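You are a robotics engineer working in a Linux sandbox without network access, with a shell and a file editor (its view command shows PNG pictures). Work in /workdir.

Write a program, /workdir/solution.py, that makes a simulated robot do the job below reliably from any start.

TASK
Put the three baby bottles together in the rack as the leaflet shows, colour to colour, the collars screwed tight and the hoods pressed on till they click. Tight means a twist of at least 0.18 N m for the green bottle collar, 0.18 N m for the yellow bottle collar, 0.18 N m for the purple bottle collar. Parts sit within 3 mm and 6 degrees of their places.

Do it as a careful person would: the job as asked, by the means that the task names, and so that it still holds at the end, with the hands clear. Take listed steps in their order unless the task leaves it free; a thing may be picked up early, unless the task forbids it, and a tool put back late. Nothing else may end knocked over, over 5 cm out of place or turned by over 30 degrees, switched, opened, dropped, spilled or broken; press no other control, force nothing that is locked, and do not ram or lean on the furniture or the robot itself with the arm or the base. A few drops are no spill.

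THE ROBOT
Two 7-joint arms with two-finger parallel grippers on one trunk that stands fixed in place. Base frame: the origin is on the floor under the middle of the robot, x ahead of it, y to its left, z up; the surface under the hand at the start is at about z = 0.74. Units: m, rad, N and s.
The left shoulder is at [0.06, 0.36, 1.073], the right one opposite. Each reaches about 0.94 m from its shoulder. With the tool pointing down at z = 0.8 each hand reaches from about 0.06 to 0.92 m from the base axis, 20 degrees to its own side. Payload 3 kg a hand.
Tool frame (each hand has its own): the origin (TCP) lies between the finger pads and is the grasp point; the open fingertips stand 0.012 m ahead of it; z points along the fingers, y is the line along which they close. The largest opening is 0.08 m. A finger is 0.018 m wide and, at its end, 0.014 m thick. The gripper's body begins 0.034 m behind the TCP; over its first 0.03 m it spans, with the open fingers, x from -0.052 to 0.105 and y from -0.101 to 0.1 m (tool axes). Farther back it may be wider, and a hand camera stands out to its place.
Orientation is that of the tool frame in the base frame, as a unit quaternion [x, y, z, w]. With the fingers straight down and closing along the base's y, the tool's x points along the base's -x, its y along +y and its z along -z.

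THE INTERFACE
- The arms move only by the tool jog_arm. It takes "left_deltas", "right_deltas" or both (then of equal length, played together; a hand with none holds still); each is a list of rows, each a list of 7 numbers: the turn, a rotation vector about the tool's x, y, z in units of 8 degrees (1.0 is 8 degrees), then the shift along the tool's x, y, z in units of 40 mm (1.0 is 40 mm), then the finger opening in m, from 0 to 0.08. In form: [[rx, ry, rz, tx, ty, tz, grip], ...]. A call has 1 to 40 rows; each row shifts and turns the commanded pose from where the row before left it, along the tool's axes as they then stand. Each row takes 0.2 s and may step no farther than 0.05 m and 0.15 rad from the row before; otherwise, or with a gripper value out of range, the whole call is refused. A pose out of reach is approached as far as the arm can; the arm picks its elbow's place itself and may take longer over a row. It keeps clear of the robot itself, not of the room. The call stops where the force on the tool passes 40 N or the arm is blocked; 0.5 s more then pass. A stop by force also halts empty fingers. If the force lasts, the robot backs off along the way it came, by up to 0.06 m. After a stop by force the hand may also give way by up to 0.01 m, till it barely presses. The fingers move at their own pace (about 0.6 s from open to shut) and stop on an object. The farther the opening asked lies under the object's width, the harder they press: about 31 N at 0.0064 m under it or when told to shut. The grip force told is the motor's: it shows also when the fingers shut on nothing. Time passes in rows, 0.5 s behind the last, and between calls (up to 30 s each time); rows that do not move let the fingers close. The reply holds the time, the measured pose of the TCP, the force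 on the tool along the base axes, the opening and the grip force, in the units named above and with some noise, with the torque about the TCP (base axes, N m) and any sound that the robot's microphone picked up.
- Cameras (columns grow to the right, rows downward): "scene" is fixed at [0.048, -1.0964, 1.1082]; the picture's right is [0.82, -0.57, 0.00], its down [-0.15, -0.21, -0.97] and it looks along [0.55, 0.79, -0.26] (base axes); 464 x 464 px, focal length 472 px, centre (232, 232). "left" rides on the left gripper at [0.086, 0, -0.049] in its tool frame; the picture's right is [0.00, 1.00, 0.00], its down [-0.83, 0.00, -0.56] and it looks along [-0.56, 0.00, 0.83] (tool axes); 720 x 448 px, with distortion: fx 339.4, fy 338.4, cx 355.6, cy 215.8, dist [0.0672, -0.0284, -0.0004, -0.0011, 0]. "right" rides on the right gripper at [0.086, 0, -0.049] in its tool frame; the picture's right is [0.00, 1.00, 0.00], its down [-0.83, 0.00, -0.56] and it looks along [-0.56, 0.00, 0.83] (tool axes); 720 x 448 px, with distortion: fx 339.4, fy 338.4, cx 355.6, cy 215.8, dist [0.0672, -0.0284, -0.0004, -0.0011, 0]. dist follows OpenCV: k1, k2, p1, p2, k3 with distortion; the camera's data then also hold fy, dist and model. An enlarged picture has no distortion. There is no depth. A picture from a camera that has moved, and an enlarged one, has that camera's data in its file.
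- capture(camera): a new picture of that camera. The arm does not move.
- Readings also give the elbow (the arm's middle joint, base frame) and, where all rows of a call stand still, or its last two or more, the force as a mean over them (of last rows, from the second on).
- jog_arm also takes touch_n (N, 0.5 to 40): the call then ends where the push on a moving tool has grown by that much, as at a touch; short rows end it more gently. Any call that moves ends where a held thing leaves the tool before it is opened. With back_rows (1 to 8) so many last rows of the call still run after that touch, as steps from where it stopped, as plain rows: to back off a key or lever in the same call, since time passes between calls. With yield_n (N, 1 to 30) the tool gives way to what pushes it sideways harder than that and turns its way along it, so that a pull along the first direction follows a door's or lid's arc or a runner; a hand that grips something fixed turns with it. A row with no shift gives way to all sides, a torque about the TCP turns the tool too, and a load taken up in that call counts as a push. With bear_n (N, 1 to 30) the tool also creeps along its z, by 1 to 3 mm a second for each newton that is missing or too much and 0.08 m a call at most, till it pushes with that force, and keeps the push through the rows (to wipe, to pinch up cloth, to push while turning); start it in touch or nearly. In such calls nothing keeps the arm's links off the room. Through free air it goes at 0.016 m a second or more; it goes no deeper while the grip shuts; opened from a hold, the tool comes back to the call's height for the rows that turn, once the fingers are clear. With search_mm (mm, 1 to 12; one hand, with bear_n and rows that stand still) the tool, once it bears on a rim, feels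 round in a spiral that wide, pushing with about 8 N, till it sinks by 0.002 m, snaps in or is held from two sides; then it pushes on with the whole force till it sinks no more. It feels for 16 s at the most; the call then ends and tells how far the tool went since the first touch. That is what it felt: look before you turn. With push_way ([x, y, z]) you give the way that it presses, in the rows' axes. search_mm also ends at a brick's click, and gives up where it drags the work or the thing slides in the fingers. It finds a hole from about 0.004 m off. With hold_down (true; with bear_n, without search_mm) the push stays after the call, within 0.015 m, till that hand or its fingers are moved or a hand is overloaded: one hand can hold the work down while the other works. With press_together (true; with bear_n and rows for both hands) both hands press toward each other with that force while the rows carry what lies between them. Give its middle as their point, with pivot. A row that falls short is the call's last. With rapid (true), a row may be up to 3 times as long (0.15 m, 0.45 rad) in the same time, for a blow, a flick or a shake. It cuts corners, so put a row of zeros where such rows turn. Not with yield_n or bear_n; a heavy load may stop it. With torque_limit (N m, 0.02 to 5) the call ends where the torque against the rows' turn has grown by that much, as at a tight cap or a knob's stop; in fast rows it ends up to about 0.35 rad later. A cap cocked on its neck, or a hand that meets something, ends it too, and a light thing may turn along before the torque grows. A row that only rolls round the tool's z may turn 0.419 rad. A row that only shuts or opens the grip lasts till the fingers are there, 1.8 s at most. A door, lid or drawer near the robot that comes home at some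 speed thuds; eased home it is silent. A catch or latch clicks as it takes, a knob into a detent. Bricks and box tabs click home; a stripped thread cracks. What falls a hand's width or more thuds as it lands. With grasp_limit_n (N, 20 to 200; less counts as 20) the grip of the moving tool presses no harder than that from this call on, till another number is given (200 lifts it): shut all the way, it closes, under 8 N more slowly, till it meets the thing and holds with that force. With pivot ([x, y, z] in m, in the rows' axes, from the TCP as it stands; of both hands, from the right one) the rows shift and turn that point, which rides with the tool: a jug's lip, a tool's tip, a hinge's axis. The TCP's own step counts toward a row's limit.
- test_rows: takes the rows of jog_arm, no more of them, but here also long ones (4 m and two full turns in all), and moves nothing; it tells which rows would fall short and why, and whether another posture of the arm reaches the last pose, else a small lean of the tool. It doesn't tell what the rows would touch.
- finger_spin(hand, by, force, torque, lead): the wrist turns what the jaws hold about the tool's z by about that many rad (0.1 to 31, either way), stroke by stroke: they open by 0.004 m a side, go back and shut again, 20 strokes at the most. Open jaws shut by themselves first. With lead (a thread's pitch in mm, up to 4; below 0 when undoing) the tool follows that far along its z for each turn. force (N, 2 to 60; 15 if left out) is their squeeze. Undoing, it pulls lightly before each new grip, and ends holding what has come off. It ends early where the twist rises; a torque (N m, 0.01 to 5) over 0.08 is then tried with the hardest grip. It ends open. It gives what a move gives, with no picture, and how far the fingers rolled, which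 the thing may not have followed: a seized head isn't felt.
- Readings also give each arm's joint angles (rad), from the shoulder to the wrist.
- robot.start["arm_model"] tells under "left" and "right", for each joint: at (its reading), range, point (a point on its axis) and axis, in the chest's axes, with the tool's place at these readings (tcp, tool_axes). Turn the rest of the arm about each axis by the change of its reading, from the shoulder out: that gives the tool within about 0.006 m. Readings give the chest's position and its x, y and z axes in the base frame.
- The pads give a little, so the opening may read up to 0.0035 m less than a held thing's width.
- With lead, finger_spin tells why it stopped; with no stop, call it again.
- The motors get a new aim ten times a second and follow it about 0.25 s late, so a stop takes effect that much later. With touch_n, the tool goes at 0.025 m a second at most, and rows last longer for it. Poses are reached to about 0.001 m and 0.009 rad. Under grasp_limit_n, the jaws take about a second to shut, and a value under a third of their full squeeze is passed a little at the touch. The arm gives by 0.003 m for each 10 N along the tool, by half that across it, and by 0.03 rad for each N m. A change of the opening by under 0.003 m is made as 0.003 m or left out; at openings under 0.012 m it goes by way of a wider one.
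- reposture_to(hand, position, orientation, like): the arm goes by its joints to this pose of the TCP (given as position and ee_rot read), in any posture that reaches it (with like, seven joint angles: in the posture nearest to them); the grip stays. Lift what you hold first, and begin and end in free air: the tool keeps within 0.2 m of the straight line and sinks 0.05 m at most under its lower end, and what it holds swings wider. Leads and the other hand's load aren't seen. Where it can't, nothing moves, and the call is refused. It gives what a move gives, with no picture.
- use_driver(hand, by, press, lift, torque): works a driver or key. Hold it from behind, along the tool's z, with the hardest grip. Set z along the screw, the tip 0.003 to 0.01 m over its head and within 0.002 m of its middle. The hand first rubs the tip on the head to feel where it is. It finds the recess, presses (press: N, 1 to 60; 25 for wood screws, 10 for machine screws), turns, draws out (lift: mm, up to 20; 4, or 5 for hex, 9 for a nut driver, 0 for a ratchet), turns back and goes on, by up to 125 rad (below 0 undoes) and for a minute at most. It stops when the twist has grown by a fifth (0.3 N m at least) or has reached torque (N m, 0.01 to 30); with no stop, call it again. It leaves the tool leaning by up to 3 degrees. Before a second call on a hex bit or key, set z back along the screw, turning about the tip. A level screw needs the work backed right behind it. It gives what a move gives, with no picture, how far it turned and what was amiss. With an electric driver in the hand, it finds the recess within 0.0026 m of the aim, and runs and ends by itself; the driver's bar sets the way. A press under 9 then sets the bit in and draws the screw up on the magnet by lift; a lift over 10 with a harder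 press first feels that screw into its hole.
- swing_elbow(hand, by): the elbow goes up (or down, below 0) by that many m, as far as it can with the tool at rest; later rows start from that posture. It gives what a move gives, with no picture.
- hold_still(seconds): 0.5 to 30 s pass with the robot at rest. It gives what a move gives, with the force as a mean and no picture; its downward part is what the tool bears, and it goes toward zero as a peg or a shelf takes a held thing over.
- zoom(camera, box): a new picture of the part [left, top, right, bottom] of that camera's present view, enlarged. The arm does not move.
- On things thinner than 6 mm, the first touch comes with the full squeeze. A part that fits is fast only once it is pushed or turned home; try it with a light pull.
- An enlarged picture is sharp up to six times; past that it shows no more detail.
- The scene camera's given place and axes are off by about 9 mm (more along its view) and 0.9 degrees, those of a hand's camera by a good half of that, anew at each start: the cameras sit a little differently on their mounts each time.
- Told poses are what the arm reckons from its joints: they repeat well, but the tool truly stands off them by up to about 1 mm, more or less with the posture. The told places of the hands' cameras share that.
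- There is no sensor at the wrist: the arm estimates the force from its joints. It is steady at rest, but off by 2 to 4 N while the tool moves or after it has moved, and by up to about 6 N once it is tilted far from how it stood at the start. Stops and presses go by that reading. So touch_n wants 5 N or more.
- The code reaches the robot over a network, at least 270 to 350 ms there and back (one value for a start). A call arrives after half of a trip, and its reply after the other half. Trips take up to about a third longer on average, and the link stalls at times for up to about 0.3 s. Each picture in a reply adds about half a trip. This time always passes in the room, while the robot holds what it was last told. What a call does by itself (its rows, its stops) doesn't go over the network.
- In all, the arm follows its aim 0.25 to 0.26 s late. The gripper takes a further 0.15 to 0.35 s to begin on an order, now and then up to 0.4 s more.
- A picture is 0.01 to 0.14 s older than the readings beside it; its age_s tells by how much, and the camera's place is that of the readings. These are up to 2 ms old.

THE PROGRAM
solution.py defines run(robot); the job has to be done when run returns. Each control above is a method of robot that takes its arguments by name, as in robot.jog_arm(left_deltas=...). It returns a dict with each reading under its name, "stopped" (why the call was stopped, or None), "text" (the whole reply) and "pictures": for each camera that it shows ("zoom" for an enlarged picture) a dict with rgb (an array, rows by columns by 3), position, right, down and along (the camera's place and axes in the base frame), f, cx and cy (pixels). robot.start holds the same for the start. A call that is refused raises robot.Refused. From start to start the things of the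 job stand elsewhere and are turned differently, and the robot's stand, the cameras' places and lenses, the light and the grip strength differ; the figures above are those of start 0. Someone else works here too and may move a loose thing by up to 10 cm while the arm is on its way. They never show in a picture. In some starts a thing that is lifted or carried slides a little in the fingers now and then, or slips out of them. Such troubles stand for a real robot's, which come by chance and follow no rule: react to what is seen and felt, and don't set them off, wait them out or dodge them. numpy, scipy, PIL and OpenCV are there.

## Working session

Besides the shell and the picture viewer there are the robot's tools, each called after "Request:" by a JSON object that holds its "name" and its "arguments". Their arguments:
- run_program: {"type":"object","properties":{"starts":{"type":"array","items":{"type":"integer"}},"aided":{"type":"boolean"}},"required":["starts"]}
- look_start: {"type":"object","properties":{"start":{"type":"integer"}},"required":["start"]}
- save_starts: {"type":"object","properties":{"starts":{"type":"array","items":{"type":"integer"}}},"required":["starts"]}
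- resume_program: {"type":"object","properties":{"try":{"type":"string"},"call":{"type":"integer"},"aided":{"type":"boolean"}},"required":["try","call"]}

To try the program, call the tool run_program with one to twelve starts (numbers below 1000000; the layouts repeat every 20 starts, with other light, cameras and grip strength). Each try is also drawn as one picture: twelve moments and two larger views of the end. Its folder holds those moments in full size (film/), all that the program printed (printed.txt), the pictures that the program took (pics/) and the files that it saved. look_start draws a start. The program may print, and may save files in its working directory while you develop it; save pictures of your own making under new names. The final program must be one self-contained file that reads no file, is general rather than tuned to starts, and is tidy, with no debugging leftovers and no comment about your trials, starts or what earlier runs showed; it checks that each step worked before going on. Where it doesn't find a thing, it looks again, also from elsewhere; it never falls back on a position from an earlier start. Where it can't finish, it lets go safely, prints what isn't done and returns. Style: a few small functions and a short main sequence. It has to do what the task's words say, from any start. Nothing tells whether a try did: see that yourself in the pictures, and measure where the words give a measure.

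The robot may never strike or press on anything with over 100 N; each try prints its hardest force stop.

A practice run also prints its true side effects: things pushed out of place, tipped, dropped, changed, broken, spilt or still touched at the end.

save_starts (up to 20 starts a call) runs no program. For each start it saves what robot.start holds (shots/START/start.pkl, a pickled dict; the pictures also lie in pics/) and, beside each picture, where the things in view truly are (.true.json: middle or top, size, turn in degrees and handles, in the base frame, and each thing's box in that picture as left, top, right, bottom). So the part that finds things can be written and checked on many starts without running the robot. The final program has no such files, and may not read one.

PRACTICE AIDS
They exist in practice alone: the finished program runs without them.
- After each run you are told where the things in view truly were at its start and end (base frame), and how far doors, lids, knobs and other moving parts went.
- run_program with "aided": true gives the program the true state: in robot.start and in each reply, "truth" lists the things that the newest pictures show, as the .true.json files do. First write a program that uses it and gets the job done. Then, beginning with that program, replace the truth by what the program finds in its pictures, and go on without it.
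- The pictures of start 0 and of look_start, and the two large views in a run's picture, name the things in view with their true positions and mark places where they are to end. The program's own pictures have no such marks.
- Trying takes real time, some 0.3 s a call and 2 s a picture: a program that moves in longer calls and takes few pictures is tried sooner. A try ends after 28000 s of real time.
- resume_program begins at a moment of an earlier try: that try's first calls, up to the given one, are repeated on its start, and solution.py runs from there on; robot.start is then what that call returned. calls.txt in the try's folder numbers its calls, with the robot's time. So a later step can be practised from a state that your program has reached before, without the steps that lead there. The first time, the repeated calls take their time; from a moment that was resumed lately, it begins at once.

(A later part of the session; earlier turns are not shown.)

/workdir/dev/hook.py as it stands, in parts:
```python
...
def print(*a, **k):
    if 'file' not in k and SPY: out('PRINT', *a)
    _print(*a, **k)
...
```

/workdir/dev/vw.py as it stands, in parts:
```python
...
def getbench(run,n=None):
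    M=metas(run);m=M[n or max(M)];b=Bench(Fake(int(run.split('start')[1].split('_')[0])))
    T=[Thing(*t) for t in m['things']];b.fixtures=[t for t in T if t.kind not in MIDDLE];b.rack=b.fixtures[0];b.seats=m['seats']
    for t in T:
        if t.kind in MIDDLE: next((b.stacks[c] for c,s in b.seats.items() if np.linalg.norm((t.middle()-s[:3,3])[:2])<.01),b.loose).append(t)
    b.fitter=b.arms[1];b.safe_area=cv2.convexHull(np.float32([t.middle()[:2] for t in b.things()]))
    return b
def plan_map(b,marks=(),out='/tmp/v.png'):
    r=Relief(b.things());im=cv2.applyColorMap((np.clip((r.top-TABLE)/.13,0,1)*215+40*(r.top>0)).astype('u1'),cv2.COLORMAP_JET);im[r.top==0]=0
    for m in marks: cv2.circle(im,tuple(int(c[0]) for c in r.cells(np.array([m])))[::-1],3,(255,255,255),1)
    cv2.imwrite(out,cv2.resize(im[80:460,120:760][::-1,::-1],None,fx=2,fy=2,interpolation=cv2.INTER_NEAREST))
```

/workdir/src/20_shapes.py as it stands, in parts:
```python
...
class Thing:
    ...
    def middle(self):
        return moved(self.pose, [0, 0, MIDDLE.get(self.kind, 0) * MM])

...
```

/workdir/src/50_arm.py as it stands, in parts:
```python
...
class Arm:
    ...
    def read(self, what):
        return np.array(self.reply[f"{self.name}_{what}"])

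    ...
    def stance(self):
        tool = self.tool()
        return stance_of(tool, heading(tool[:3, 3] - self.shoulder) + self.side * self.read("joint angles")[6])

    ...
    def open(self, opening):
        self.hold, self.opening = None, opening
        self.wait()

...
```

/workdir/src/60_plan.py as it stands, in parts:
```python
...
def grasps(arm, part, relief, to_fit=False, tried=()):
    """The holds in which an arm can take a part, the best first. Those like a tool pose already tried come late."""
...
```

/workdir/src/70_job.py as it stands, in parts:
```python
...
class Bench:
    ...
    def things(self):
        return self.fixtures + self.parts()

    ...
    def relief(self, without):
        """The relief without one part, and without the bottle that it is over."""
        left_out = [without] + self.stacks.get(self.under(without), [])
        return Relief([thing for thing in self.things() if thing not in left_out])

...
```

```bash
cd /workdir && cat /tmp/t.py; cat dev/vw.py; cat dev/resume.py; cat dev/x1.py; cat dev/ed.py; cat mk.sh; ls runs | tail -30
```

```text
exec(open('/workdir/dev/vw.py').read())
SHAPES['seated straw']=[(None,SHAPES['straw'][0][1][2:])];MIDDLE['seated straw']=49.5
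ims=[];L=[]
for run in sorted(r[14:] for r in glob.glob('/workdir/runs/0[23][90]_start*') if r[14:17]!='020'):
    M=metas(run)
    for n in sorted(M):
        for tag,kind,colour,pose in M[n]['tags']:
            if kind=='straw' and tag in('aim','inspect'):
                v=getview(run,n)
                if tag=='aim' and v.meta['load']: v.hide(Thing(*v.meta['load']))
                t=Thing(kind,colour,pose);x=true_of(v,t)
                if not x: continue
                seat=min(v.meta['seats'].values(),key=lambda s:np.linalg.norm(s[:2,3]-pose[:2,3]))
                s=Thing('seated straw',colour,seat@shift(z=.0325));e0=(s.middle()-x['centre'])[:2]*1000
                fit([v],{s:(shift(*s.middle()),np.array([4*MM,4*MM,0,0,0,0]))},(14,8,4,2))
                e1=(t.middle()-x['centre'])[:2]*1000;e2=(s.middle()-x['centre'])[:2]*1000
                print(run[4:],n,tag,'seat %4.1f full %4.1f seated %4.1f'%tuple(map(np.linalg.norm,(e0,e1,e2))),'sup %.2f %.2f'%v.support(s))
                if np.linalg.norm(e1)>2 or np.linalg.norm(e2)>2 or v.support(s)[0]<.7: ims.append(crop(v,[s],pad=40));L.append(f'{run[4:]} {n}')
sheet(ims[:12],4,360,300,labels=L)
import sys,time,pickle;sys.path[:0]=['/workdir/dev']
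exec(open('/workdir/dev/per.py').read())
def LOG(*a): pass
exec(''.join(open(f).read() for f in sorted(glob.glob('/workdir/src/[5-9]*.py'))))
_M={}
def metas(run):
    if run not in _M: _M[run]=pickle.load(open(f'/workdir/runs/{run}/views.pkl','rb'))
    return _M[run]
def getview(run,n,eye=None):
    M=metas(run);m=M[n];fs=pics('/workdir/runs/'+run);ns=sorted(M)
    f=fs[len(fs)-len(ns)+ns.index(n)]
    p=pic(f);v=View(p,eye or Eye(m['eye'],m['blur']),m['tool'],m['width']);v.pic=p;v.meta=m;v.file=f;v.tool=m['tool'];v.n=n;v.run=run
    return v
def true_of(v,t):
    c=[x for x in v.meta['truth'] if t.kind in x['name'] and (t.kind!='bottle' or 'baby' in x['name']) and (t.colour in x['name'] or t.kind in('teat','straw'))]
    return min(c,key=lambda x:np.linalg.norm(t.middle()-x['centre'])) if c else None
def tagged(v): return [Thing(k,c,p) for _,k,c,p in v.meta['tags']]
def allthings(v): return [Thing(*t) for t in v.meta['things']]
def crop(v,things,s=3,pad=30,**k):
    im=draw(v,things,s,**k);q=np.vstack([v.project(t.corners())[0] for t in things]);a=np.maximum(q.min(0)-pad,0);b=np.minimum(q.max(0)+pad,v.shape[::-1])
    a,b=(a*s).astype(int),(b*s).astype(int);return im[a[1]:b[1],a[0]:b[0]]
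def sheet(ims,cols,cw,ch,out='/tmp/v.png',labels=None):
    rows=(len(ims)+cols-1)//cols;M=np.zeros((rows*ch,cols*cw,3),np.uint8)
    for k,i in enumerate(ims):
        if not i.size: continue
        s=min(cw/i.shape[1],ch/i.shape[0]);i=cv2.resize(i,None,fx=s,fy=s,interpolation=cv2.INTER_AREA)[:ch,:cw].copy()
        if labels: cv2.putText(i,str(labels[k]),(3,14),0,.5,(0,255,255),1)
        r,c=divmod(k,cols);M[r*ch:r*ch+i.shape[0],c*cw:c*cw+i.shape[1]]=i
    cv2.imwrite(out,M)
if sys.argv[0].endswith("vw.py"):
    run=sys.argv[1];full='-f' in sys.argv;ns=[int(a) for a in sys.argv[2:] if a[0]!='-'];ims=[]
    for n in ns:
        v=getview(run,n);T=tagged(v)
        ims.append(draw(v,(allthings(v) if '-a' in sys.argv else T),2) if full or not T else crop(v,T))
    if full: sheet(ims,1 if len(ns)==1 else 2,*((1440,896) if len(ns)==1 else (720,448)),labels=ns)
    else: sheet(ims,min(3,len(ns)),480,480,labels=ns)
class Fake:
    def __init__(s,start): s.start=pickle.load(open(f'/workdir/shots/{start%20}/start.pkl','rb'))
    def test_rows(s,**k): return {'text':''}
def getbench(run,n=None):
    M=metas(run);m=M[n or max(M)];b=Bench(Fake(int(run.split('start')[1].split('_')[0])))
    T=[Thing(*t) for t in m['things']];b.fixtures=[t for t in T if t.kind not in MIDDLE];b.rack=b.fixtures[0];b.seats=m['seats']
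    for t in T:
        if t.kind in MIDDLE: next((b.stacks[c] for c,s in b.seats.items() if np.linalg.norm((t.middle()-s[:3,3])[:2])<.01),b.loose).append(t)
    b.fitter=b.arms[1];b.safe_area=cv2.convexHull(np.float32([t.middle()[:2] for t in b.things()]))
    return b
def plan_map(b,marks=(),out='/tmp/v.png'):
    r=Relief(b.things());im=cv2.applyColorMap((np.clip((r.top-TABLE)/.13,0,1)*215+40*(r.top>0)).astype('u1'),cv2.COLORMAP_JET);im[r.top==0]=0
    for m in marks: cv2.circle(im,tuple(int(c[0]) for c in r.cells(np.array([m])))[::-1],3,(255,255,255),1)
    cv2.imwrite(out,cv2.resize(im[80:460,120:760][::-1,::-1],None,fx=2,fy=2,interpolation=cv2.INTER_NEAREST))

# ======== resumed experiments ========
def rebuild(robot, run, n):
    global BENCH
    M = pickle.load(open(f'/workdir/runs/{run}/views.pkl', 'rb')); m = M[max(k for k in M if k <= n)]
    first = pickle.load(open(f'/workdir/shots/{int(run.split("start")[1].split("_")[0]) % 20}/start.pkl', 'rb'))
    robot.start = {**first, **robot.start}
    b = BENCH = Bench(robot)
    T = [Thing(*t[:3]) for t in m['things']]; b.fixtures = [t for t in T if t.kind not in MIDDLE]; b.rack = b.fixtures[0]; b.seats = dict(m['seats'])
    b.fitter = b.arms[1]
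    for a in b.arms:
        last = M[max(k for k in M if k <= n and M[k]['hand'] == a.name)]; a.eye = Eye(last['eye'], last['blur']); a.opening = float(a.read('gripper_width'))
        if last is m and m['load']:
            a.load = next(t for t in T if np.allclose(t.pose, m['load'][2])); a.grip = np.linalg.inv(m['tool']) @ a.load.pose; a.opening = HANDLING[a.load.kind].closing * MM
    for t in T:
        if t.kind in MIDDLE: next((b.stacks[c] for c, s in b.seats.items() if np.linalg.norm((t.middle() - s[:3, 3])[:2]) < .01 and t is not b.fitter.load), b.loose).append(t)
    b.safe_area = cv2.convexHull(np.float32([t[2][:2, 3] for t in M[min(k for k in M if M[k]['seats'])]['things']]))
    return b
def true(name):
    return [(x['centre'], x.get('tilt'), x['yaw']) for x in SPY.truth if name in x['name']]
def _run(robot):
    b = rebuild(robot, '026_start41', 376); arm = b.fitter; seat = b.seats['green']; yaw = arm.stance()[3]
    arm.first_sight = arm.grip, *sight_load(arm, arm.grip)
    def trial(off, mode):
        s = shift(off * MM * np.cos(yaw), off * MM * np.sin(yaw)) @ seat
        arm.move(fitting_stance(arm, s, 140, yaw)); line_up(arm, s)
        R = arm.tool()[:3, :3]; e = np.array([np.cos(yaw), np.sin(yaw), 0]); f = np.array([-np.sin(yaw), np.cos(yaw), 0]); d = np.array([0, 0, -1.0])
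        way = way_to(arm, s, 114.5)
        if mode == 'plain': path = [way * k / 7 for k in range(8)]
        elif mode[0] == 'w':
            amp, n = mode[1], mode[2]
            path = [way * k / n + (0 < k < n - 1) * amp * MM * e * (1, 1, -1, -1)[k % 4] for k in range(n + 1)]
        rows = [[0, 0, 0, *np.dot(q - p, R) / 0.04] for p, q in zip(path, path[1:])]
        ok = arm.jog(rows, touch_n=12)
        w = way_to(arm, s, 114.5) * 1000; F = arm.read('ft_force')
        arm.look(); t = true('green bottle collar'); bt = true('green banded')
        arm.ease_off(); arm.nudge(way_to(arm, s, 170) * [0, 0, 1], step=0.01)
        l0 = lean(arm.grip); check_grip(arm)
        out('TRIAL', off, mode, ok, w, F, t, bt, 'lean %.1f -> %.1f' % (np.degrees(l0), np.degrees(lean(arm.grip))))
    for mode in ('plain', ('w', 1.5, 24), ('w', 2.2, 32)):
        for off in (0, 1, -1, 1.7, -1.7, 2.5, -2.5):
            trial(off, mode)
def sub(f,a,b):
    s=open(f).read();assert s.count(a)==1,(f,s.count(a),a);open(f,'w').write(s.replace(a,b))
def cut(f,a,b,new):
    "replace from marker a up to marker b (None = end)"
    s=open(f).read();i=s.index(a);j=s.index(b,i+1) if b else len(s);open(f,'w').write(s[:i]+new+s[j:])
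#!/bin/sh
cd /workdir; cat src/*.py dev/hook.py > solution.py; python -m py_compile solution.py && wc -l solution.py; date
024_start42
024_start43
024_start45
025_start40
026_start41
026_start44
026_start46
026_start47
026_start49
026_start51
026_start52
026_start53
026_start56
026_start57
026_start58
026_start59
027_start41
028_start41
029_start64
029_start68
029_start71
029_start77
030_start62
030_start68
030_start70
030_start74
030_start75
030_start79
030_start84
030_start97
```

```bash
cd /workdir && time python /tmp/t.py 2>&1 | head -120
```

```text
start64 291 inspect seat  1.3 full  0.7 seated  0.8 sup 0.96 0.99
start64 327 inspect seat  0.5 full  0.8 seated  1.2 sup 0.96 0.99
start64 364 inspect seat  0.6 full  0.8 seated  0.9 sup 0.97 0.99
start64 375 aim seat  0.7 full  1.0 seated  0.7 sup 0.97 0.71
start64 427 aim seat  0.7 full  1.0 seated  0.3 sup 1.00 0.71
start64 446 aim seat  0.4 full  0.6 seated  0.3 sup 1.00 0.73
start71 237 inspect seat  1.0 full  1.6 seated  1.9 sup 0.68 0.99
start71 276 inspect seat  0.1 full  1.5 seated  1.5 sup 0.95 0.99
start71 312 inspect seat  0.3 full  1.3 seated  1.4 sup 0.96 0.99
start71 323 aim seat  1.4 full  0.2 seated  0.3 sup 0.97 0.78
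start71 342 aim seat  1.1 full  0.6 seated  0.3 sup 0.99 0.74
start71 361 aim seat  0.8 full  1.0 seated  1.0 sup 1.00 0.72
start77 188 inspect seat  0.5 full  0.4 seated  0.4 sup 1.00 0.99
start77 253 inspect seat  0.7 full  1.3 seated  1.3 sup 1.00 0.99
start77 302 inspect seat  1.0 full  1.5 seated  1.8 sup 0.95 0.99
start77 313 aim seat  0.4 full  0.6 seated  0.5 sup 0.89 0.81
start77 333 aim seat  1.1 full  0.8 seated  0.7 sup 1.00 0.85
start77 352 aim seat  1.4 full  0.9 seated  0.7 sup 0.99 0.76
start62 236 inspect seat  1.8 full  1.6 seated  2.1 sup 0.92 0.99
start62 273 inspect seat  1.6 full  1.3 seated  1.6 sup 0.93 0.99
start62 307 inspect seat  0.5 full  0.8 seated  1.1 sup 0.96 0.99
start62 319 aim seat  1.4 full  2.2 seated  1.5 sup 0.96 0.67
start62 339 aim seat  0.9 full  2.4 seated  1.2 sup 0.99 0.72
start62 360 aim seat  0.7 full  1.8 seated  0.6 sup 1.00 0.71
start68 244 inspect seat  0.7 full  1.5 seated  2.0 sup 0.96 0.99
start68 299 inspect seat  1.1 full  2.6 seated  4.2 sup 0.91 0.99
start68 412 inspect seat  0.8 full  1.8 seated  2.7 sup 0.96 0.99
start68 431 aim seat  1.2 full  0.4 seated  0.3 sup 1.00 0.74
start68 452 aim seat  2.1 full  0.6 seated  0.9 sup 1.00 0.73
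start68 471 aim seat  1.5 full  1.3 seated  0.4 sup 1.00 0.68
start70 225 inspect seat  1.8 full  2.9 seated  3.4 sup 0.94 0.99
start70 262 inspect seat  1.1 full  2.6 seated  2.7 sup 0.94 0.99
start70 298 inspect seat  1.4 full  0.7 seated  0.7 sup 1.00 0.99
start70 310 aim seat  2.5 full  2.0 seated  0.9 sup 0.97 0.69
start70 331 aim seat  2.1 full  2.5 seated  0.8 sup 1.00 0.68
start70 352 aim seat  0.8 full  1.1 seated  0.8 sup 1.00 0.73
start74 328 inspect seat  0.2 full  1.3 seated  1.7 sup 0.90 0.99
start74 358 inspect seat  0.6 full  1.1 seated  1.1 sup 1.00 0.99
start74 395 inspect seat  0.4 full  1.1 seated  1.2 sup 0.93 0.99
start74 408 aim seat  1.0 full  0.7 seated  0.4 sup 0.95 0.71
start74 427 aim seat  0.7 full  0.8 seated  0.5 sup 1.00 0.74
start74 447 aim seat  0.7 full  0.8 seated  0.1 sup 1.00 0.70
start75 204 inspect seat  0.6 full  1.1 seated  1.5 sup 0.97 0.99
start75 274 inspect seat  1.3 full  1.2 seated  1.4 sup 0.97 0.99
start75 310 inspect seat  1.2 full  2.6 seated  3.0 sup 0.95 0.99
start75 322 aim seat  0.7 full  2.3 seated  0.8 sup 0.98 0.71
start75 343 aim seat  1.1 full  1.7 seated  0.9 sup 1.00 0.70
start75 363 aim seat  2.1 full  1.5 seated  0.7 sup 1.00 0.70
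start79 202 inspect seat  0.7 full  1.6 seated  2.2 sup 0.65 0.99
start79 238 inspect seat  0.7 full  0.7 seated  0.9 sup 0.89 0.99
start79 258 inspect seat  0.3 full  1.0 seated  1.6 sup 0.87 0.99
start79 270 aim seat  1.3 full  4.6 seated  0.1 sup 0.73 0.73
start79 351 aim seat  0.5 full  0.8 seated  0.4 sup 1.00 0.72
start79 371 aim seat  0.7 full  1.3 seated  0.2 sup 0.98 0.69
start79 390 aim seat  3.7 full  4.2 seated  7.6 sup 0.60 0.81
start84 250 inspect seat  1.5 full  2.4 seated  2.6 sup 0.90 0.99
start84 287 inspect seat  1.2 full  1.1 seated  1.2 sup 0.97 0.99
start84 324 inspect seat  0.6 full  0.7 seated  0.7 sup 0.97 0.99
start84 336 aim seat  2.1 full  0.6 seated  0.5 sup 0.92 0.72
start84 360 aim seat  1.0 full  0.8 seated  1.0 sup 0.98 0.72
start84 412 aim seat  0.6 full  1.2 seated  0.8 sup 1.00 0.72
start97 206 inspect seat  1.0 full  0.7 seated  0.7 sup 1.00 0.99
start97 260 inspect seat  1.0 full  1.1 seated  1.0 sup 0.96 0.99
start97 295 inspect seat  1.2 full  0.5 seated  0.7 sup 0.94 0.99
start97 307 aim seat  0.8 full  0.3 seated  0.1 sup 0.94 0.74
start97 327 aim seat  1.0 full  1.5 seated  1.1 sup 0.99 0.74
start97 347 aim seat  0.1 full  0.6 seated  0.3 sup 1.00 0.75
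real	0m3.815s
user	0m3.896s
sys	0m0.305s
```

```bash
cd /workdir && grep -v "^\[.*\]   test" runs/030_start79/log.txt | awk 'NR>95' | cut -c1-230 | head -150; cat runs/030_start79/printed.txt | sort | uniq -c
```

```text
[292 563s]   STOP stopped in row 26 (right hand): touch [] {'touch_n': 10} [0.5379, -0.0261, 0.8913] [0.3, -1.5, 0.4] 0.0261
[292 563s] depth [-1.7  0.8 -6.8] F [ 0.3 -1.5  0.4]
[293 568s] depth [-0.5 -0.6  1.3] F [ 1.8 -2.6  5.7]
[297 572s] inspect beige teat off [ 3.5  0.4 -0. ] sup 0.78 seen 0.99 pic 297 err [-0.2  0.1 -0. ] tilt 0.0/0
[297 572s] PRINT Trouble: the beige teat doesn't sit in its place
[304 585s] picked beige teat  right [535.8 -25.3 884.2] [ 0.2  0.1 -0. ] slant 0 open 52 cost 3.2 w 22.9
[306 589s] entry [-0.3  0.3 -4.1] F [ 1.7 -1.7  1.2]
[307 597s]   STOP stopped in row 39 (right hand): touch [] {'touch_n': 10} [0.5361, -0.0247, 0.8841] [1.5, -0.9, 3.4] 0.0261
[307 597s] depth [-0.3 -0.7  0.1] F [ 1.5 -0.9  3.4]
[310 600s] inspect beige teat off [ 4.   0.3 -0. ] sup 0.83 seen 0.99 pic 310 err [ 0.3 -0.  -0. ] tilt 0.0/0
[310 600s] PRINT Trouble: the beige teat doesn't sit in its place
[317 614s] picked beige teat  right [536.6 -25.5 883.9] [89.8  0.1 -0.1] slant 0 open 52 cost 5.4 w 25.7
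[319 617s] entry [ 0.5  0.  -3.3] F [ 0.5 -1.   2. ]
[320 625s] depth [-0.6 -0.2  1.6] F [ 0.4 -1.7  9.7]
[325 630s] inspect beige teat off [2.9 0.3 0. ] sup 0.78 seen 0.99 pic 325 err [ 0.2 -0.  -0. ] tilt 0.0/0
[325 630s] PRINT Trouble: the beige teat doesn't sit in its place
[332 644s] picked beige teat  right [536.7 -25.3 884.2] [ 0.2  0.1 -0.1] slant 0 open 52 cost 7.4 w 24.3
[334 647s] entry [ 0.3 -0.1 -3.1] F [ 1.2 -1.4  1.8]
[335 655s] depth [-0.5 -0.2  0.5] F [ 0.4 -2.1  5.8]
[339 659s] inspect beige teat off [ 3.7 -0.1 -0. ] sup 0.83 seen 0.99 pic 339 err [-0.  -0.5 -0. ] tilt 0.0/0
[339 659s] PRINT Trouble: the beige teat doesn't sit in its place
[342 665s] follow beige teat [320.5 -99.7 759. ] sup 0.88 seen 0.99 pic 342 err [0.5 0.3 0. ] tilt 0.0/0
[347 673s] picked beige teat  right [320.7 -99.7 756.3] [52.4  0.1 -0.1] slant 0 open 52 cost 0.5 w 23.3
[351 679s] aim blue straw off [ 1.4 -0.2  0. ] sup 0.45 seen 0.78 pic 351 err [ 0.7 -0.4  0. ] tilt 0.0/0 | load err [ 0.5  0.5 -0.1] tilt 0.4/0
[354 683s] entry [-0.5  0.4 -3.4] F [ 0.8 -1.3  0.8]
[355 692s] depth [ 0.4 -0.4  1.2] F [-0.2 -1.   6.5]
[359 696s] inspect beige teat off [-0.6  0.4  0. ] sup 0.77 seen 0.99 pic 359 err [ 0.4 -0.1  0. ] tilt 0.0/0
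[362 699s] follow beige teat [540.1 -25.5 887. ] sup 0.91 seen 0.99 pic 362 err [ 0.1 -0.5 -0. ] tilt 0.0/0
[367 708s] picked beige teat  right [539.8 -25.2 884.4] [-7.2 -0.1  0.3] slant 0 open 52 cost 0.4 w 23.8
[371 712s] aim blue straw off [1.8 1.  0. ] sup 0.43 seen 0.78 pic 371 err [ 1.3  0.1 -0. ] tilt 0.0/0 | load err [ 0.2 -0.1  0.4] tilt 0.2/0
[374 716s] entry [ 0.8  0.3 -3.4] F [ 0.4 -0.7  1. ]
[375 725s]   STOP stopped in row 37 (right hand): touch [] {'touch_n': 10} [0.5434, -0.2736, 0.8845] [-0.4, -1.8, 1.6] 0.0268
[375 725s] depth [-1.2 -1.  -0.1] F [-0.4 -1.8  1.6]
[378 728s] inspect beige teat off [-0.1  0.1  0. ] sup 0.86 seen 0.99 pic 378 err [ 0.4 -0.6 -0. ] tilt 0.0/0
[381 732s] follow beige teat [332.2  -5.7 759. ] sup 0.84 seen 0.99 pic 381 err [0.2 0.3 0. ] tilt 0.0/0
[386 740s] picked beige teat  right [332.1  -5.8 756.1] [52.3  0.3  0.4] slant 0 open 52 cost 0.8 w 23.4
[390 746s] aim blue straw off [-0.5  1.   0. ] sup 0.34 seen 0.81 pic 390 err [-4.1  0.4 -0. ] tilt 0.0/0 | load err [ 0.5 -0.5  0.2] tilt 0.5/1
[393 750s] entry [ 0.3  0.3 -4.2] F [0.9 0.  0.9]
[394 755s]   STOP stopped in row 22 (right hand): touch [] {'touch_n': 10} [0.536, -0.0221, 0.8947] [0.8, -1.4, 3.3] 0.0233
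[394 755s] depth [ -0.5  -2.3 -10.6] F [ 0.8 -1.4  3.3]
[395 759s]   STOP stopped in row 15 (right hand): touch [] {'touch_n': 10} [0.5373, -0.0235, 0.8938] [1.6, -1.7, 5.7] 0.0241
[395 759s] depth [-1.9 -1.  -9.7] F [ 1.6 -1.7  5.7]
[397 761s] entry [ 0.1  0.2 -4.1] F [ 0.6 -1.3  0.6]
[398 766s]   STOP stopped in row 20 (right hand): touch [] {'touch_n': 10} [0.5379, -0.0248, 0.8924] [-0.6, -0.7, 4.5] 0.0227
[398 766s] depth [-2.5  0.3 -8.3] F [-0.6 -0.7  4.5]
[399 772s]   STOP stopped in row 25 (right hand): touch [] {'touch_n': 10} [0.5363, -0.024, 0.8846] [1.1, -1.8, 3.7] 0.0261
[399 772s] depth [-0.9 -0.4 -0.5] F [ 1.1 -1.8  3.7]
[402 775s] inspect beige teat off [4.6 0.3 0. ] sup 0.83 seen 0.99 pic 402 err [ 0.3 -0.1 -0. ] tilt 0.0/0
[402 775s] PRINT Trouble: the beige teat doesn't sit in its place
[409 788s] picked beige teat  right [535.9 -24.1 883.8] [89.8 -0.2  0.3] slant 0 open 52 cost 1.2 w 26.3
[411 792s] entry [ 0.5 -0.2 -4.1] F [ 1.3 -1.6  0.5]
[412 796s]   STOP stopped in row 21 (right hand): touch [] {'touch_n': 10} [0.5384, -0.0235, 0.892] [1.8, -2.8, 5.4] 0.0263
[412 796s] depth [-2.7 -0.6 -8.2] F [ 1.8 -2.8  5.4]
[413 802s]   STOP stopped in row 24 (right hand): touch [] {'touch_n': 10} [0.537, -0.0231, 0.8832] [1.8, -2.0, 4.9] 0.0261
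[413 802s] depth [-1.2 -1.1  0.6] F [ 1.8 -2.   4.9]
[417 806s] inspect beige teat off [3.9 0.6 0. ] sup 0.78 seen 0.99 pic 417 err [-0.3  0.3 -0. ] tilt 0.0/0
[417 806s] PRINT Trouble: the beige teat doesn't sit in its place
[424 820s] picked beige teat  right [536.2 -24.4 883.8] [-0.1  0.2 -0.1] slant 0 open 52 cost 3.2 w 23.1
[426 823s] entry [ 0.2 -0.  -3.4] F [ 1.  -1.5  0.1]
[427 831s]   STOP stopped in row 37 (right hand): touch [] {'touch_n': 10} [0.536, -0.0236, 0.8837] [-0.4, -2.0, 4.3] 0.0261
[427 831s] depth [ 0.2 -0.7  0.1] F [-0.4 -2.   4.3]
[431 836s] inspect beige teat off [4.3 1.  0. ] sup 0.82 seen 0.99 pic 431 err [ 0.  -0.3 -0. ] tilt 0.0/0
[431 836s] PRINT Trouble: the beige teat doesn't sit in its place
[438 849s] picked beige teat  right [536.2 -25.  883.7] [89.5  0.1  0.1] slant 0 open 52 cost 5.4 w 25.2
[440 852s] entry [-0.2 -0.3 -4.1] F [ 0.8 -0.9  0.1]
[441 857s]   STOP stopped in row 21 (right hand): touch [] {'touch_n': 10} [0.5374, -0.0239, 0.8931] [1.0, -1.5, 4.3] 0.0263
[441 857s] depth [-1.7 -1.1 -9.4] F [ 1.  -1.5  4.3]
[442 860s]   STOP stopped in row 14 (right hand): touch [] {'touch_n': 10} [0.5374, -0.0248, 0.8921] [0.4, -1.8, 4.9] 0.0263
[442 860s] depth [-1.8 -0.3 -8.4] F [ 0.4 -1.8  4.9]
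[444 863s] entry [-0.2 -0.5 -3.8] F [-0.2 -1.1  1. ]
[445 872s] depth [-1.2 -0.2  1.4] F [ 0.8 -1.4  8.2]
[450 877s] inspect beige teat off [4.4 0.6 0. ] sup 0.76 seen 0.99 pic 450 err [ 0.1  0.2 -0. ] tilt 0.0/0
[450 877s] PRINT Trouble: the beige teat doesn't sit in its place
[457 890s] picked beige teat  right [536.7 -24.2 884.1] [-0.7 -0.1 -0. ] slant 0 open 52 cost 7.4 w 23.1
[459 894s] entry [ 0.5 -0.7 -2.7] F [ 0.8 -0.9  0.6]
[460 902s] depth [-0.3 -0.2  0.8] F [-3.4 -4.3 12.5]
[464 906s] inspect beige teat off [ 5.  -0.3  0. ] sup 0.85 seen 0.99 pic 464 err [ 0.7 -0.7 -0. ] tilt 0.0/0
[464 906s] PRINT Trouble: the beige teat doesn't sit in its place
[471 920s] picked beige teat  right [535.7 -24.2 884.2] [89.5  0.1  0.2] slant 0 open 52 cost 9.6 w 25.4
[473 923s] entry [-0.2  0.2 -3.8] F [ 0.7 -2.4  0.9]
[474 928s]   STOP stopped in row 22 (right hand): touch [] {'touch_n': 10} [0.5372, -0.0224, 0.8933] [0.7, -1.7, 4.2] 0.0263
[474 928s] depth [-1.5 -1.8 -9.1] F [ 0.7 -1.7  4.2]
[475 934s] depth [-0.7 -0.6  1.3] F [ 1.8 -1.9  8. ]
[480 940s] inspect beige teat off [3.7 0.9 0. ] sup 0.75 seen 0.99 pic 480 err [-0.5 -0.4 -0. ] tilt 0.0/0
[480 940s] PRINT Trouble: the beige teat doesn't sit in its place
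[487 952s] picked beige teat  right [535.8 -23.9 883.4] [-0.5 -0.   0.3] slant 0 open 52 cost 11.6 w 23.3
[489 956s] entry [ 0.1  0.4 -3.7] F [ 0.5 -1.1  1.5]
[490 965s] depth [-0.4  0.3  1.2] F [-0.4 -3.   9.9]
[495 970s] inspect beige teat off [4.2 0.6 0. ] sup 0.83 seen 0.99 pic 495 err [-0.   0.2 -0. ] tilt 0.0/0
[495 970s] PRINT Trouble: the beige teat doesn't sit in its place
[502 983s] picked beige teat  right [536.1 -24.4 883.4] [89.4 -0.2  0.3] slant 0 open 52 cost 13.8 w 25.1
[504 986s] entry [ 0.2 -0.3 -3.8] F [ 1.  -2.1  1.8]
[505 995s] depth [-0.6 -0.4  1.4] F [ 1.4 -2.3  8.4]
[509 1000s] inspect beige teat off [3.6 0.5 0. ] sup 0.78 seen 0.99 pic 509 err [ 0.3  0.2 -0. ] tilt 0.0/0
[509 1000s] PRINT Trouble: the beige teat doesn't sit in its place
[516 1012s] picked beige teat  right [535.7 -24.1 884.1] [-0.8 -0.1 -0.1] slant 0 open 52 cost 15.8 w 23.1
[518 1016s] entry [-0.   0.3 -4.1] F [ 0.6 -1.   1.2]
[519 1025s] depth [-0.7 -0.   1.2] F [-0.7 -1.9  8.4]
[524 1030s] inspect beige teat off [3.8 0.2 0. ] sup 0.85 seen 0.99 pic 524 err [ 0.6 -0.2 -0. ] tilt 0.0/0
[524 1030s] PRINT Trouble: the beige teat doesn't sit in its place
[528 1042s] follow green collar [413.8 -85.9 750. ] sup 0.99 seen 0.99 pic 528 err [-0.2  0.1  0. ] tilt 0.0/0
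[532 1049s] picked green collar  right [413.6 -85.6 756.9] [15.1 -0.  -0.3] slant 0 open 66 cost 0.4 w 46.7
[537 1056s]   STOP stopped in row 7 (right hand): touch [] {'touch_n': 6} [0.38, -0.0603, 0.757] [1.0, -0.2, 2.9] 0.0467
[537 1056s] passed green collar  right [380.  -60.3 757. ] [29.7  0.1  0.2] slant -0 open 66 cost 0.4 w 46.7
[540 1059s] follow green collar [380.  -60.4 750. ] sup 1.00 seen 0.99 pic 540 err [-0.  -0.4  0. ] tilt 0.0/0
[544 1069s] follow green collar [380.1 -60.2 750. ] sup 1.00 seen 0.99 pic 544 err [ 0.1 -0.2  0. ] tilt 0.0/0
[548 1077s] picked green collar  right [380.4 -59.8 756.8] [30.3 -0.1  0.3] slant 0 open 66 cost 0.5 w 46.7
[553 1084s]   STOP stopped in row 8 (right hand): touch [] {'touch_n': 6} [0.3809, -0.0592, 0.757] [-1.1, -1.2, 2.7] 0.0467
[553 1084s] passed green collar  right [380.9 -59.2 757. ] [29.8  0.3 -0.1] slant -0 open 66 cost 0.5 w 46.7
[556 1086s] follow green collar [380.6 -59.4 750. ] sup 1.00 seen 0.99 pic 556 err [-0.4 -0.4  0. ] tilt 0.0/0
[560 1100s] follow green collar [380.8 -59.6 750. ] sup 1.00 seen 0.99 pic 560 err [-0.2 -0.6  0. ] tilt 0.0/0
[564 1107s] picked green collar  right [381.2 -60.7 756.3] [112.3  19.9   0.1] slant 20 open 66 cost 1.2 w 45.8
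[568 1114s]   STOP stopped in row 7 (right hand): touch [] {'touch_n': 6} [0.3801, -0.0608, 0.7568] [0.8, -1.0, 1.5] 0.0458
[568 1114s] passed green collar  right [380.1 -60.8 756.8] [89.8 18.6 -0.4] slant 20 open 66 cost 1.2 w 45.8
[571 1117s] follow green collar [380.  -59.5 750. ] sup 1.00 seen 0.99 pic 571 err [ 0.  -0.5 -0. ] tilt 0.0/0
[577 1130s] follow green collar [380.2 -59.4 750. ] sup 1.00 seen 0.99 pic 577 err [ 0.2 -0.4 -0. ] tilt 0.0/0
[581 1137s] picked green collar  right [380.2 -59.6 757.1] [ 7.6 -0.  -0.2] slant 0 open 66 cost 1.9 w 46.7
[586 1144s]   STOP stopped in row 7 (right hand): touch [] {'touch_n': 6} [0.3804, -0.0606, 0.7573] [1.1, -1.4, 1.1] 0.0467
[586 1144s] passed green collar  right [380.4 -60.6 757.3] [29.8  0.4  0.1] slant -0 open 66 cost 1.9 w 46.7
[589 1147s] follow green collar [380.6 -60.3 750. ] sup 1.00 seen 0.99 pic 589 err [-0.4 -0.3  0. ] tilt 0.0/0
[594 1160s] follow green collar [380.5 -59.6 750. ] sup 0.99 seen 0.99 pic 594 err [-0.5  0.4  0. ] tilt 0.0/0
[598 1167s] picked green collar  left [379.9 -58.2 757.2] [-82.4  20.1  -0. ] slant 20 open 66 cost 1.9 w 47.1
[602 1174s]   STOP stopped in row 8 (left hand): touch [] {'touch_n': 6} [0.3799, -0.0588, 0.7571] [0.3, 3.2, 0.9] 0.0471
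[602 1174s] passed green collar  left [379.9 -58.8 757.1] [-90.1  20.1   0.1] slant 20 open 66 cost 1.9 w 47.1
[605 1177s] follow green collar [380.2 -60.7 750. ] sup 1.00 seen 0.99 pic 605 err [0.2 0.3 0. ] tilt 0.0/0
[609 1188s] follow purple collar [ 354.  -195.6  750. ] sup 0.99 seen 0.99 pic 609 
[613 1196s] picked purple collar  right [ 353.7 -195.8  757.1] [90.   0.4  0.2] slant 0 open 66 cost 0.5 w 46.5
[618 1202s] grip purple collar [-0.  -0.  -0.2] lean 0.0 sup 0.94/1.00 pic 618  | before  [15.3  0.6 -0.4]
[618 1202s] aim beige teat off [-0.1  0.2  0. ] sup 0.96 seen 0.82 pic 618 err [ 0.3 -0.4 -0. ] tilt 0.0/0 | load 
[621 1208s] entry [ 0.4  0.6 -3.4] F [ 1.1 -2.6  1.3]
[622 1216s]   STOP stopped in row 38 (right hand): touch [] {'touch_n': 10} [0.5433, -0.2742, 0.8762] [0.1, -1.9, 2.4] 0.0461
[622 1216s] depth [-1.1 -0.4 -0.1] F [ 0.1 -1.9  2.4]
[625 1219s] inspect purple collar off [-1.5  0.   0. ] sup 0.43 seen 0.99 pic 625 
[631 1237s] stroke purple turned 305 [] left 4.5 [ 542.5 -273.7  881.8] [-1.6 -0.8 12.2] w 42.0
[640 1255s] stroke purple turned 304 [] left 1.9 [ 541.7 -274.5  880.2] [ 1.1 -1.2 12.3] w 42.1
[649 1273s] stroke purple turned 305 [] left 0.0 [ 542.4 -274.1  877. ] [-0.2 -1.5 13.4] w 42.1
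[666 1296s] stroke purple turned 84 [11. 32. 62. 63. 55. 51. 53.] left 0.0 [ 541.4 -274.3  874.6] [-7.  -3.4 22.7] w 41.5
[671 1301s] aim beige teat off [0.5 0.2 0. ] sup 0.58 seen 0.99 pic 671 err [-0.4 -0.2 -0. ] tilt 0.0/0 | load 
[671 1301s] handles purple ring [ 541.8 -274.3  827. ] sup 0.56 seen 1.00 pic 671 err [-0.2 -0.3 -0. ] tilt 0.0/0 yaw 159.0/-21.0
[680 1317s] aim beige teat off [0.4 0.4 0. ] sup 0.63 seen 0.99 pic 680 err [ 0.   0.1 -0. ] tilt 0.0/0 | load 
[680 1317s] handles purple ring [ 542.1 -274.1  827. ] sup 0.60 seen 1.00 pic 680 err [ 0.1 -0.1 -0. ] tilt 0.0/0 yaw 90.0/-90.0
[684 1326s] follow green collar [380.1 -61.1 750. ] sup 1.00 seen 0.99 pic 684 err [ 0.1 -0.1  0. ] tilt 0.0/0
[688 1334s] picked green collar  right [379.8 -60.9 756.6] [15.1  0.4 -0.2] slant 0 open 66 cost 0.5 w 45.8
[693 1341s]   STOP stopped in row 8 (right hand): touch [] {'touch_n': 6} [0.3799, -0.1194, 0.7568] [-0.3, -2.8, 0.7] 0.0458
[693 1341s] passed green collar  right [ 379.9 -119.4  756.8] [0.1 0.2 0.1] slant 0 open 66 cost 0.5 w 45.8
[696 1344s] follow green collar [ 380.3 -119.8  750. ] sup 0.99 seen 0.99 pic 696 err [0.3 0.2 0. ] tilt 0.0/0
[701 1357s] follow green collar [ 380.4 -119.7  750. ] sup 1.00 seen 0.99 pic 701 err [0.4 0.3 0. ] tilt 0.0/0
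[705 1365s] picked green collar  right [ 381.1 -119.5  756.4] [ 0.1 -0.   0. ] slant 0 open 66 cost 0.4 w 45.8
[710 1371s]   STOP stopped in row 7 (right hand): touch [] {'touch_n': 6} [0.38, -0.1203, 0.7566] [1.7, -1.1, 1.0] 0.0458
[710 1371s] passed green collar  right [ 380.  -120.3  756.6] [-0.3 -0.  -0. ] slant -0 open 66 cost 0.4 w 45.8
      1 Not done: the green bottle, from its teat on
      1 Not done: the yellow bottle, from its collar on
     14 Trouble: the beige teat doesn't sit in its place
```

```bash
cd /workdir && cat > /tmp/t.py <<'E'
exec(open('/workdir/dev/vw.py').read())
np.set_printoptions(precision=3,suppress=True)
b=getbench('030_start79',528)
for t in b.things(): print(t,t.middle(),t in b.loose)
y=[t for t in b.loose if t.kind=='collar' and t.colour=='yellow'][0]
for arm in b.arms:
    for fit_ in (True,False):
        print(arm.name,fit_,[(round(h.cost,2),h.stance[:3],np.degrees(h.stance[3:]).round(),h.opening) for h,_ in zip(grasps(arm,y,b.relief(without=y),fit_),range(3))])
plan_map(b,[y.middle()])
E
python /tmp/t.py; grep "  test" runs/030_start79/log.txt | cut -c1-200 | tail; head -30 runs/030_start79/log.txt | cut -c1-250
```

```text
None rack [ 0.541 -0.15   0.74 ] False
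None leaflet [ 0.658 -0.147  0.74 ] False
None stand [ 0.565 -0.461  0.74 ] False
green collar [ 0.414 -0.086  0.75 ] True
green hood [ 0.364 -0.312  0.764] True
purple collar [ 0.354 -0.195  0.75 ] True
yellow hood [ 0.45  -0.502  0.764] True
purple hood [ 0.448 -0.61   0.764] True
yellow collar [ 0.495 -0.151  0.763] True
beige teat [ 0.536 -0.024  0.887] False
green bottle [ 0.536 -0.024  0.807] False
green ring [ 0.535 -0.025  0.827] False
blue straw [ 0.536 -0.025  0.83 ] False
yellow bottle [ 0.542 -0.15   0.807] False
yellow ring [ 0.542 -0.149  0.827] False
blue straw [ 0.541 -0.15   0.83 ] False
beige teat [ 0.541 -0.15   0.887] False
purple bottle [ 0.543 -0.275  0.807] False
purple ring [ 0.542 -0.275  0.827] False
blue straw [ 0.542 -0.275  0.83 ] False
beige teat [ 0.542 -0.275  0.887] False
left True []
left False []
right True []
right False []
[31 88s] survey 18 [] [('rack', array([ 541. , -150.2])), ('leaflet', array([ 658.3, -146.7])), ('stand', array([ 565.1, -461. ]))] [(array([2.3, 1.9, 2.7]), array([-4.8,  0.7, -5.7])), (array([ 2.4,  0.5, -9.3]), array([ 2.3, -0.9,  4.5]))] real 83
[35 104s] follow beige teat [617.3 -26.8 759. ] sup 0.67 seen 0.99 pic 35 err [0.3 0.2 0. ] tilt 0.0/0
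[40 113s] picked beige teat  left [616.8 -26.9 755.7] [-14.9  -0.    0.3] slant 0 open 52 cost 1.4 w 23.7
[44 120s]   STOP stopped in row 8 (left hand): touch [] {'touch_n': 6} [0.3198, -0.0998, 0.7555] [-0.7, 1.6, 1.1] 0.0231
[44 120s] passed beige teat  left [319.8 -99.8 755.5] [-60.   -0.3  -0. ] slant -0 open 52 cost 1.4 w 23.1
[47 124s] follow beige teat [320.1 -99.4 759. ] sup 0.87 seen 0.99 pic 47 err [0.1 0.6 0. ] tilt 0.0/0
[51 135s] follow green bottle [584. 101. 799.] sup 0.81 seen 1.00 pic 51 err [ 1. -1.  0.] tilt 0.0/0
[55 142s] picked green bottle  right [584.4 100.6 852.6] [-14.9  -0.    0.3] slant 0 open 60 cost 0.5 w 35.7
[60 147s] grip green bottle [-0.   0.   0.7] lean -0.0 sup 0.57/0.70 pic 60 err [ 0.9 -0.2 -0.5] tilt 0.4/0 | before err [ 0.9 -0.2  0.2] tilt 0.4/0 [-0.2  0.3  0. ]
[60 147s] aim None rack off [ 0.7 -0.1  0. ] sup 0.88 seen 0.51 pic 60  | load err [ 0.9 -0.2  0.2] tilt 0.4/0
[63 151s] entry [ 0.7 -0.2 -3.2] F [1.1 0.  1.8]
[64 154s] depth [-0.8  0.4  0.1] F [-0.5 -2.8  7.6]
[68 159s] inspect green bottle off [ 0.5 -0.3  0. ] sup 0.68 seen 1.00 pic 68 err [ 0.7 -0.5  0. ] tilt 0.0/0
[72 170s] follow yellow bottle [577.8 392.8 799. ] sup 0.74 seen 1.00 pic 72 err [-0.2  0.8  0. ] tilt 0.0/0
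[76 177s] picked yellow bottle  left [577.5 392.7 852. ] [-22.7   0.1  -0.1] slant 0 open 60 cost 0.4 w 35.2
[80 186s]   STOP stopped in row 7 (left hand): touch [] {'touch_n': 6} [0.5603, 0.1203, 0.8526] [-0.7, 0.9, 2.0] 0.0352
[80 186s] passed yellow bottle  left [560.3 120.3 852.6] [30.3  0.1  0.1] slant 0 open 60 cost 0.4 w 35.2
[83 190s] follow yellow bottle [560.3 121.4 799. ] sup 0.78 seen 1.00 pic 83 err [-0.7  0.4 -0. ] tilt 0.0/0
[87 200s] follow yellow bottle [561.1 120.8 799. ] sup 0.78 seen 1.00 pic 87 err [ 0.1 -0.2 -0. ] tilt 0.0/0
[91 208s] picked yellow bottle  right [560.7 120.7 853. ] [45.2  0.  -0. ] slant 0 open 60 cost 0.5 w 35.4
[96 214s] grip yellow bottle [-0.  -0.  -0.4] lean -0.0 sup 0.48/0.67 pic 96 err [-0.2  0.2  0.5] tilt 0.2/0 | before err [-0.2  0.2  0.1] tilt 0.2/0 [-0.   0.2  0. ]
[96 214s] aim None rack off [ 0.9 -0.1  0. ] sup 0.72 seen 0.85 pic 96  | load err [-0.2  0.2  0.1] tilt 0.2/0
[99 218s] entry [ 0.3  0.7 -4.2] F [-0.8  0.4  1.3]
[100 222s]   STOP stopped in row 11 (right hand): touch [] {'touch_n': 10} [0.5409, -0.1504, 0.8609] [-0.1, -0.3, 2.4] 0.0354
[100 222s] depth [-0.4  0.7  0.1] F [-0.1 -0.3  2.4]
[103 225s] inspect yellow bottle off [ 0.3 -0.7  0. ] sup 0.53 seen 1.00 pic 103 err [0.3 0.2 0. ] tilt 0.0/0
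[106 230s] follow purple bottle [586.1 241.4 799. ] sup 0.91 seen 1.00 pic 106 err [0.1 0.4 0. ] tilt 0.0/0
[110 238s] picked purple bottle  right [586.5 241.5 853. ] [52.7 -0.1  0.4] slant 0 open 60 cost 1.3 w 34.8
[115 244s] grip purple bottle [-0.   0.   0.1] lean 0.0 sup 0.45/0.78 pic 115 err [-0.1 -1.  -0.7] tilt 0.4/1 | before err [-0.1 -1.  -0.6] tilt 0.4/1 [ 0.1  0.2 -0.3]
[115 244s] aim None rack off [ 0.9 -0.   0. ] sup 0.63 seen 0.53 pic 115  | load err [-0.1 -1.  -0.6] tilt 0.4/1
```

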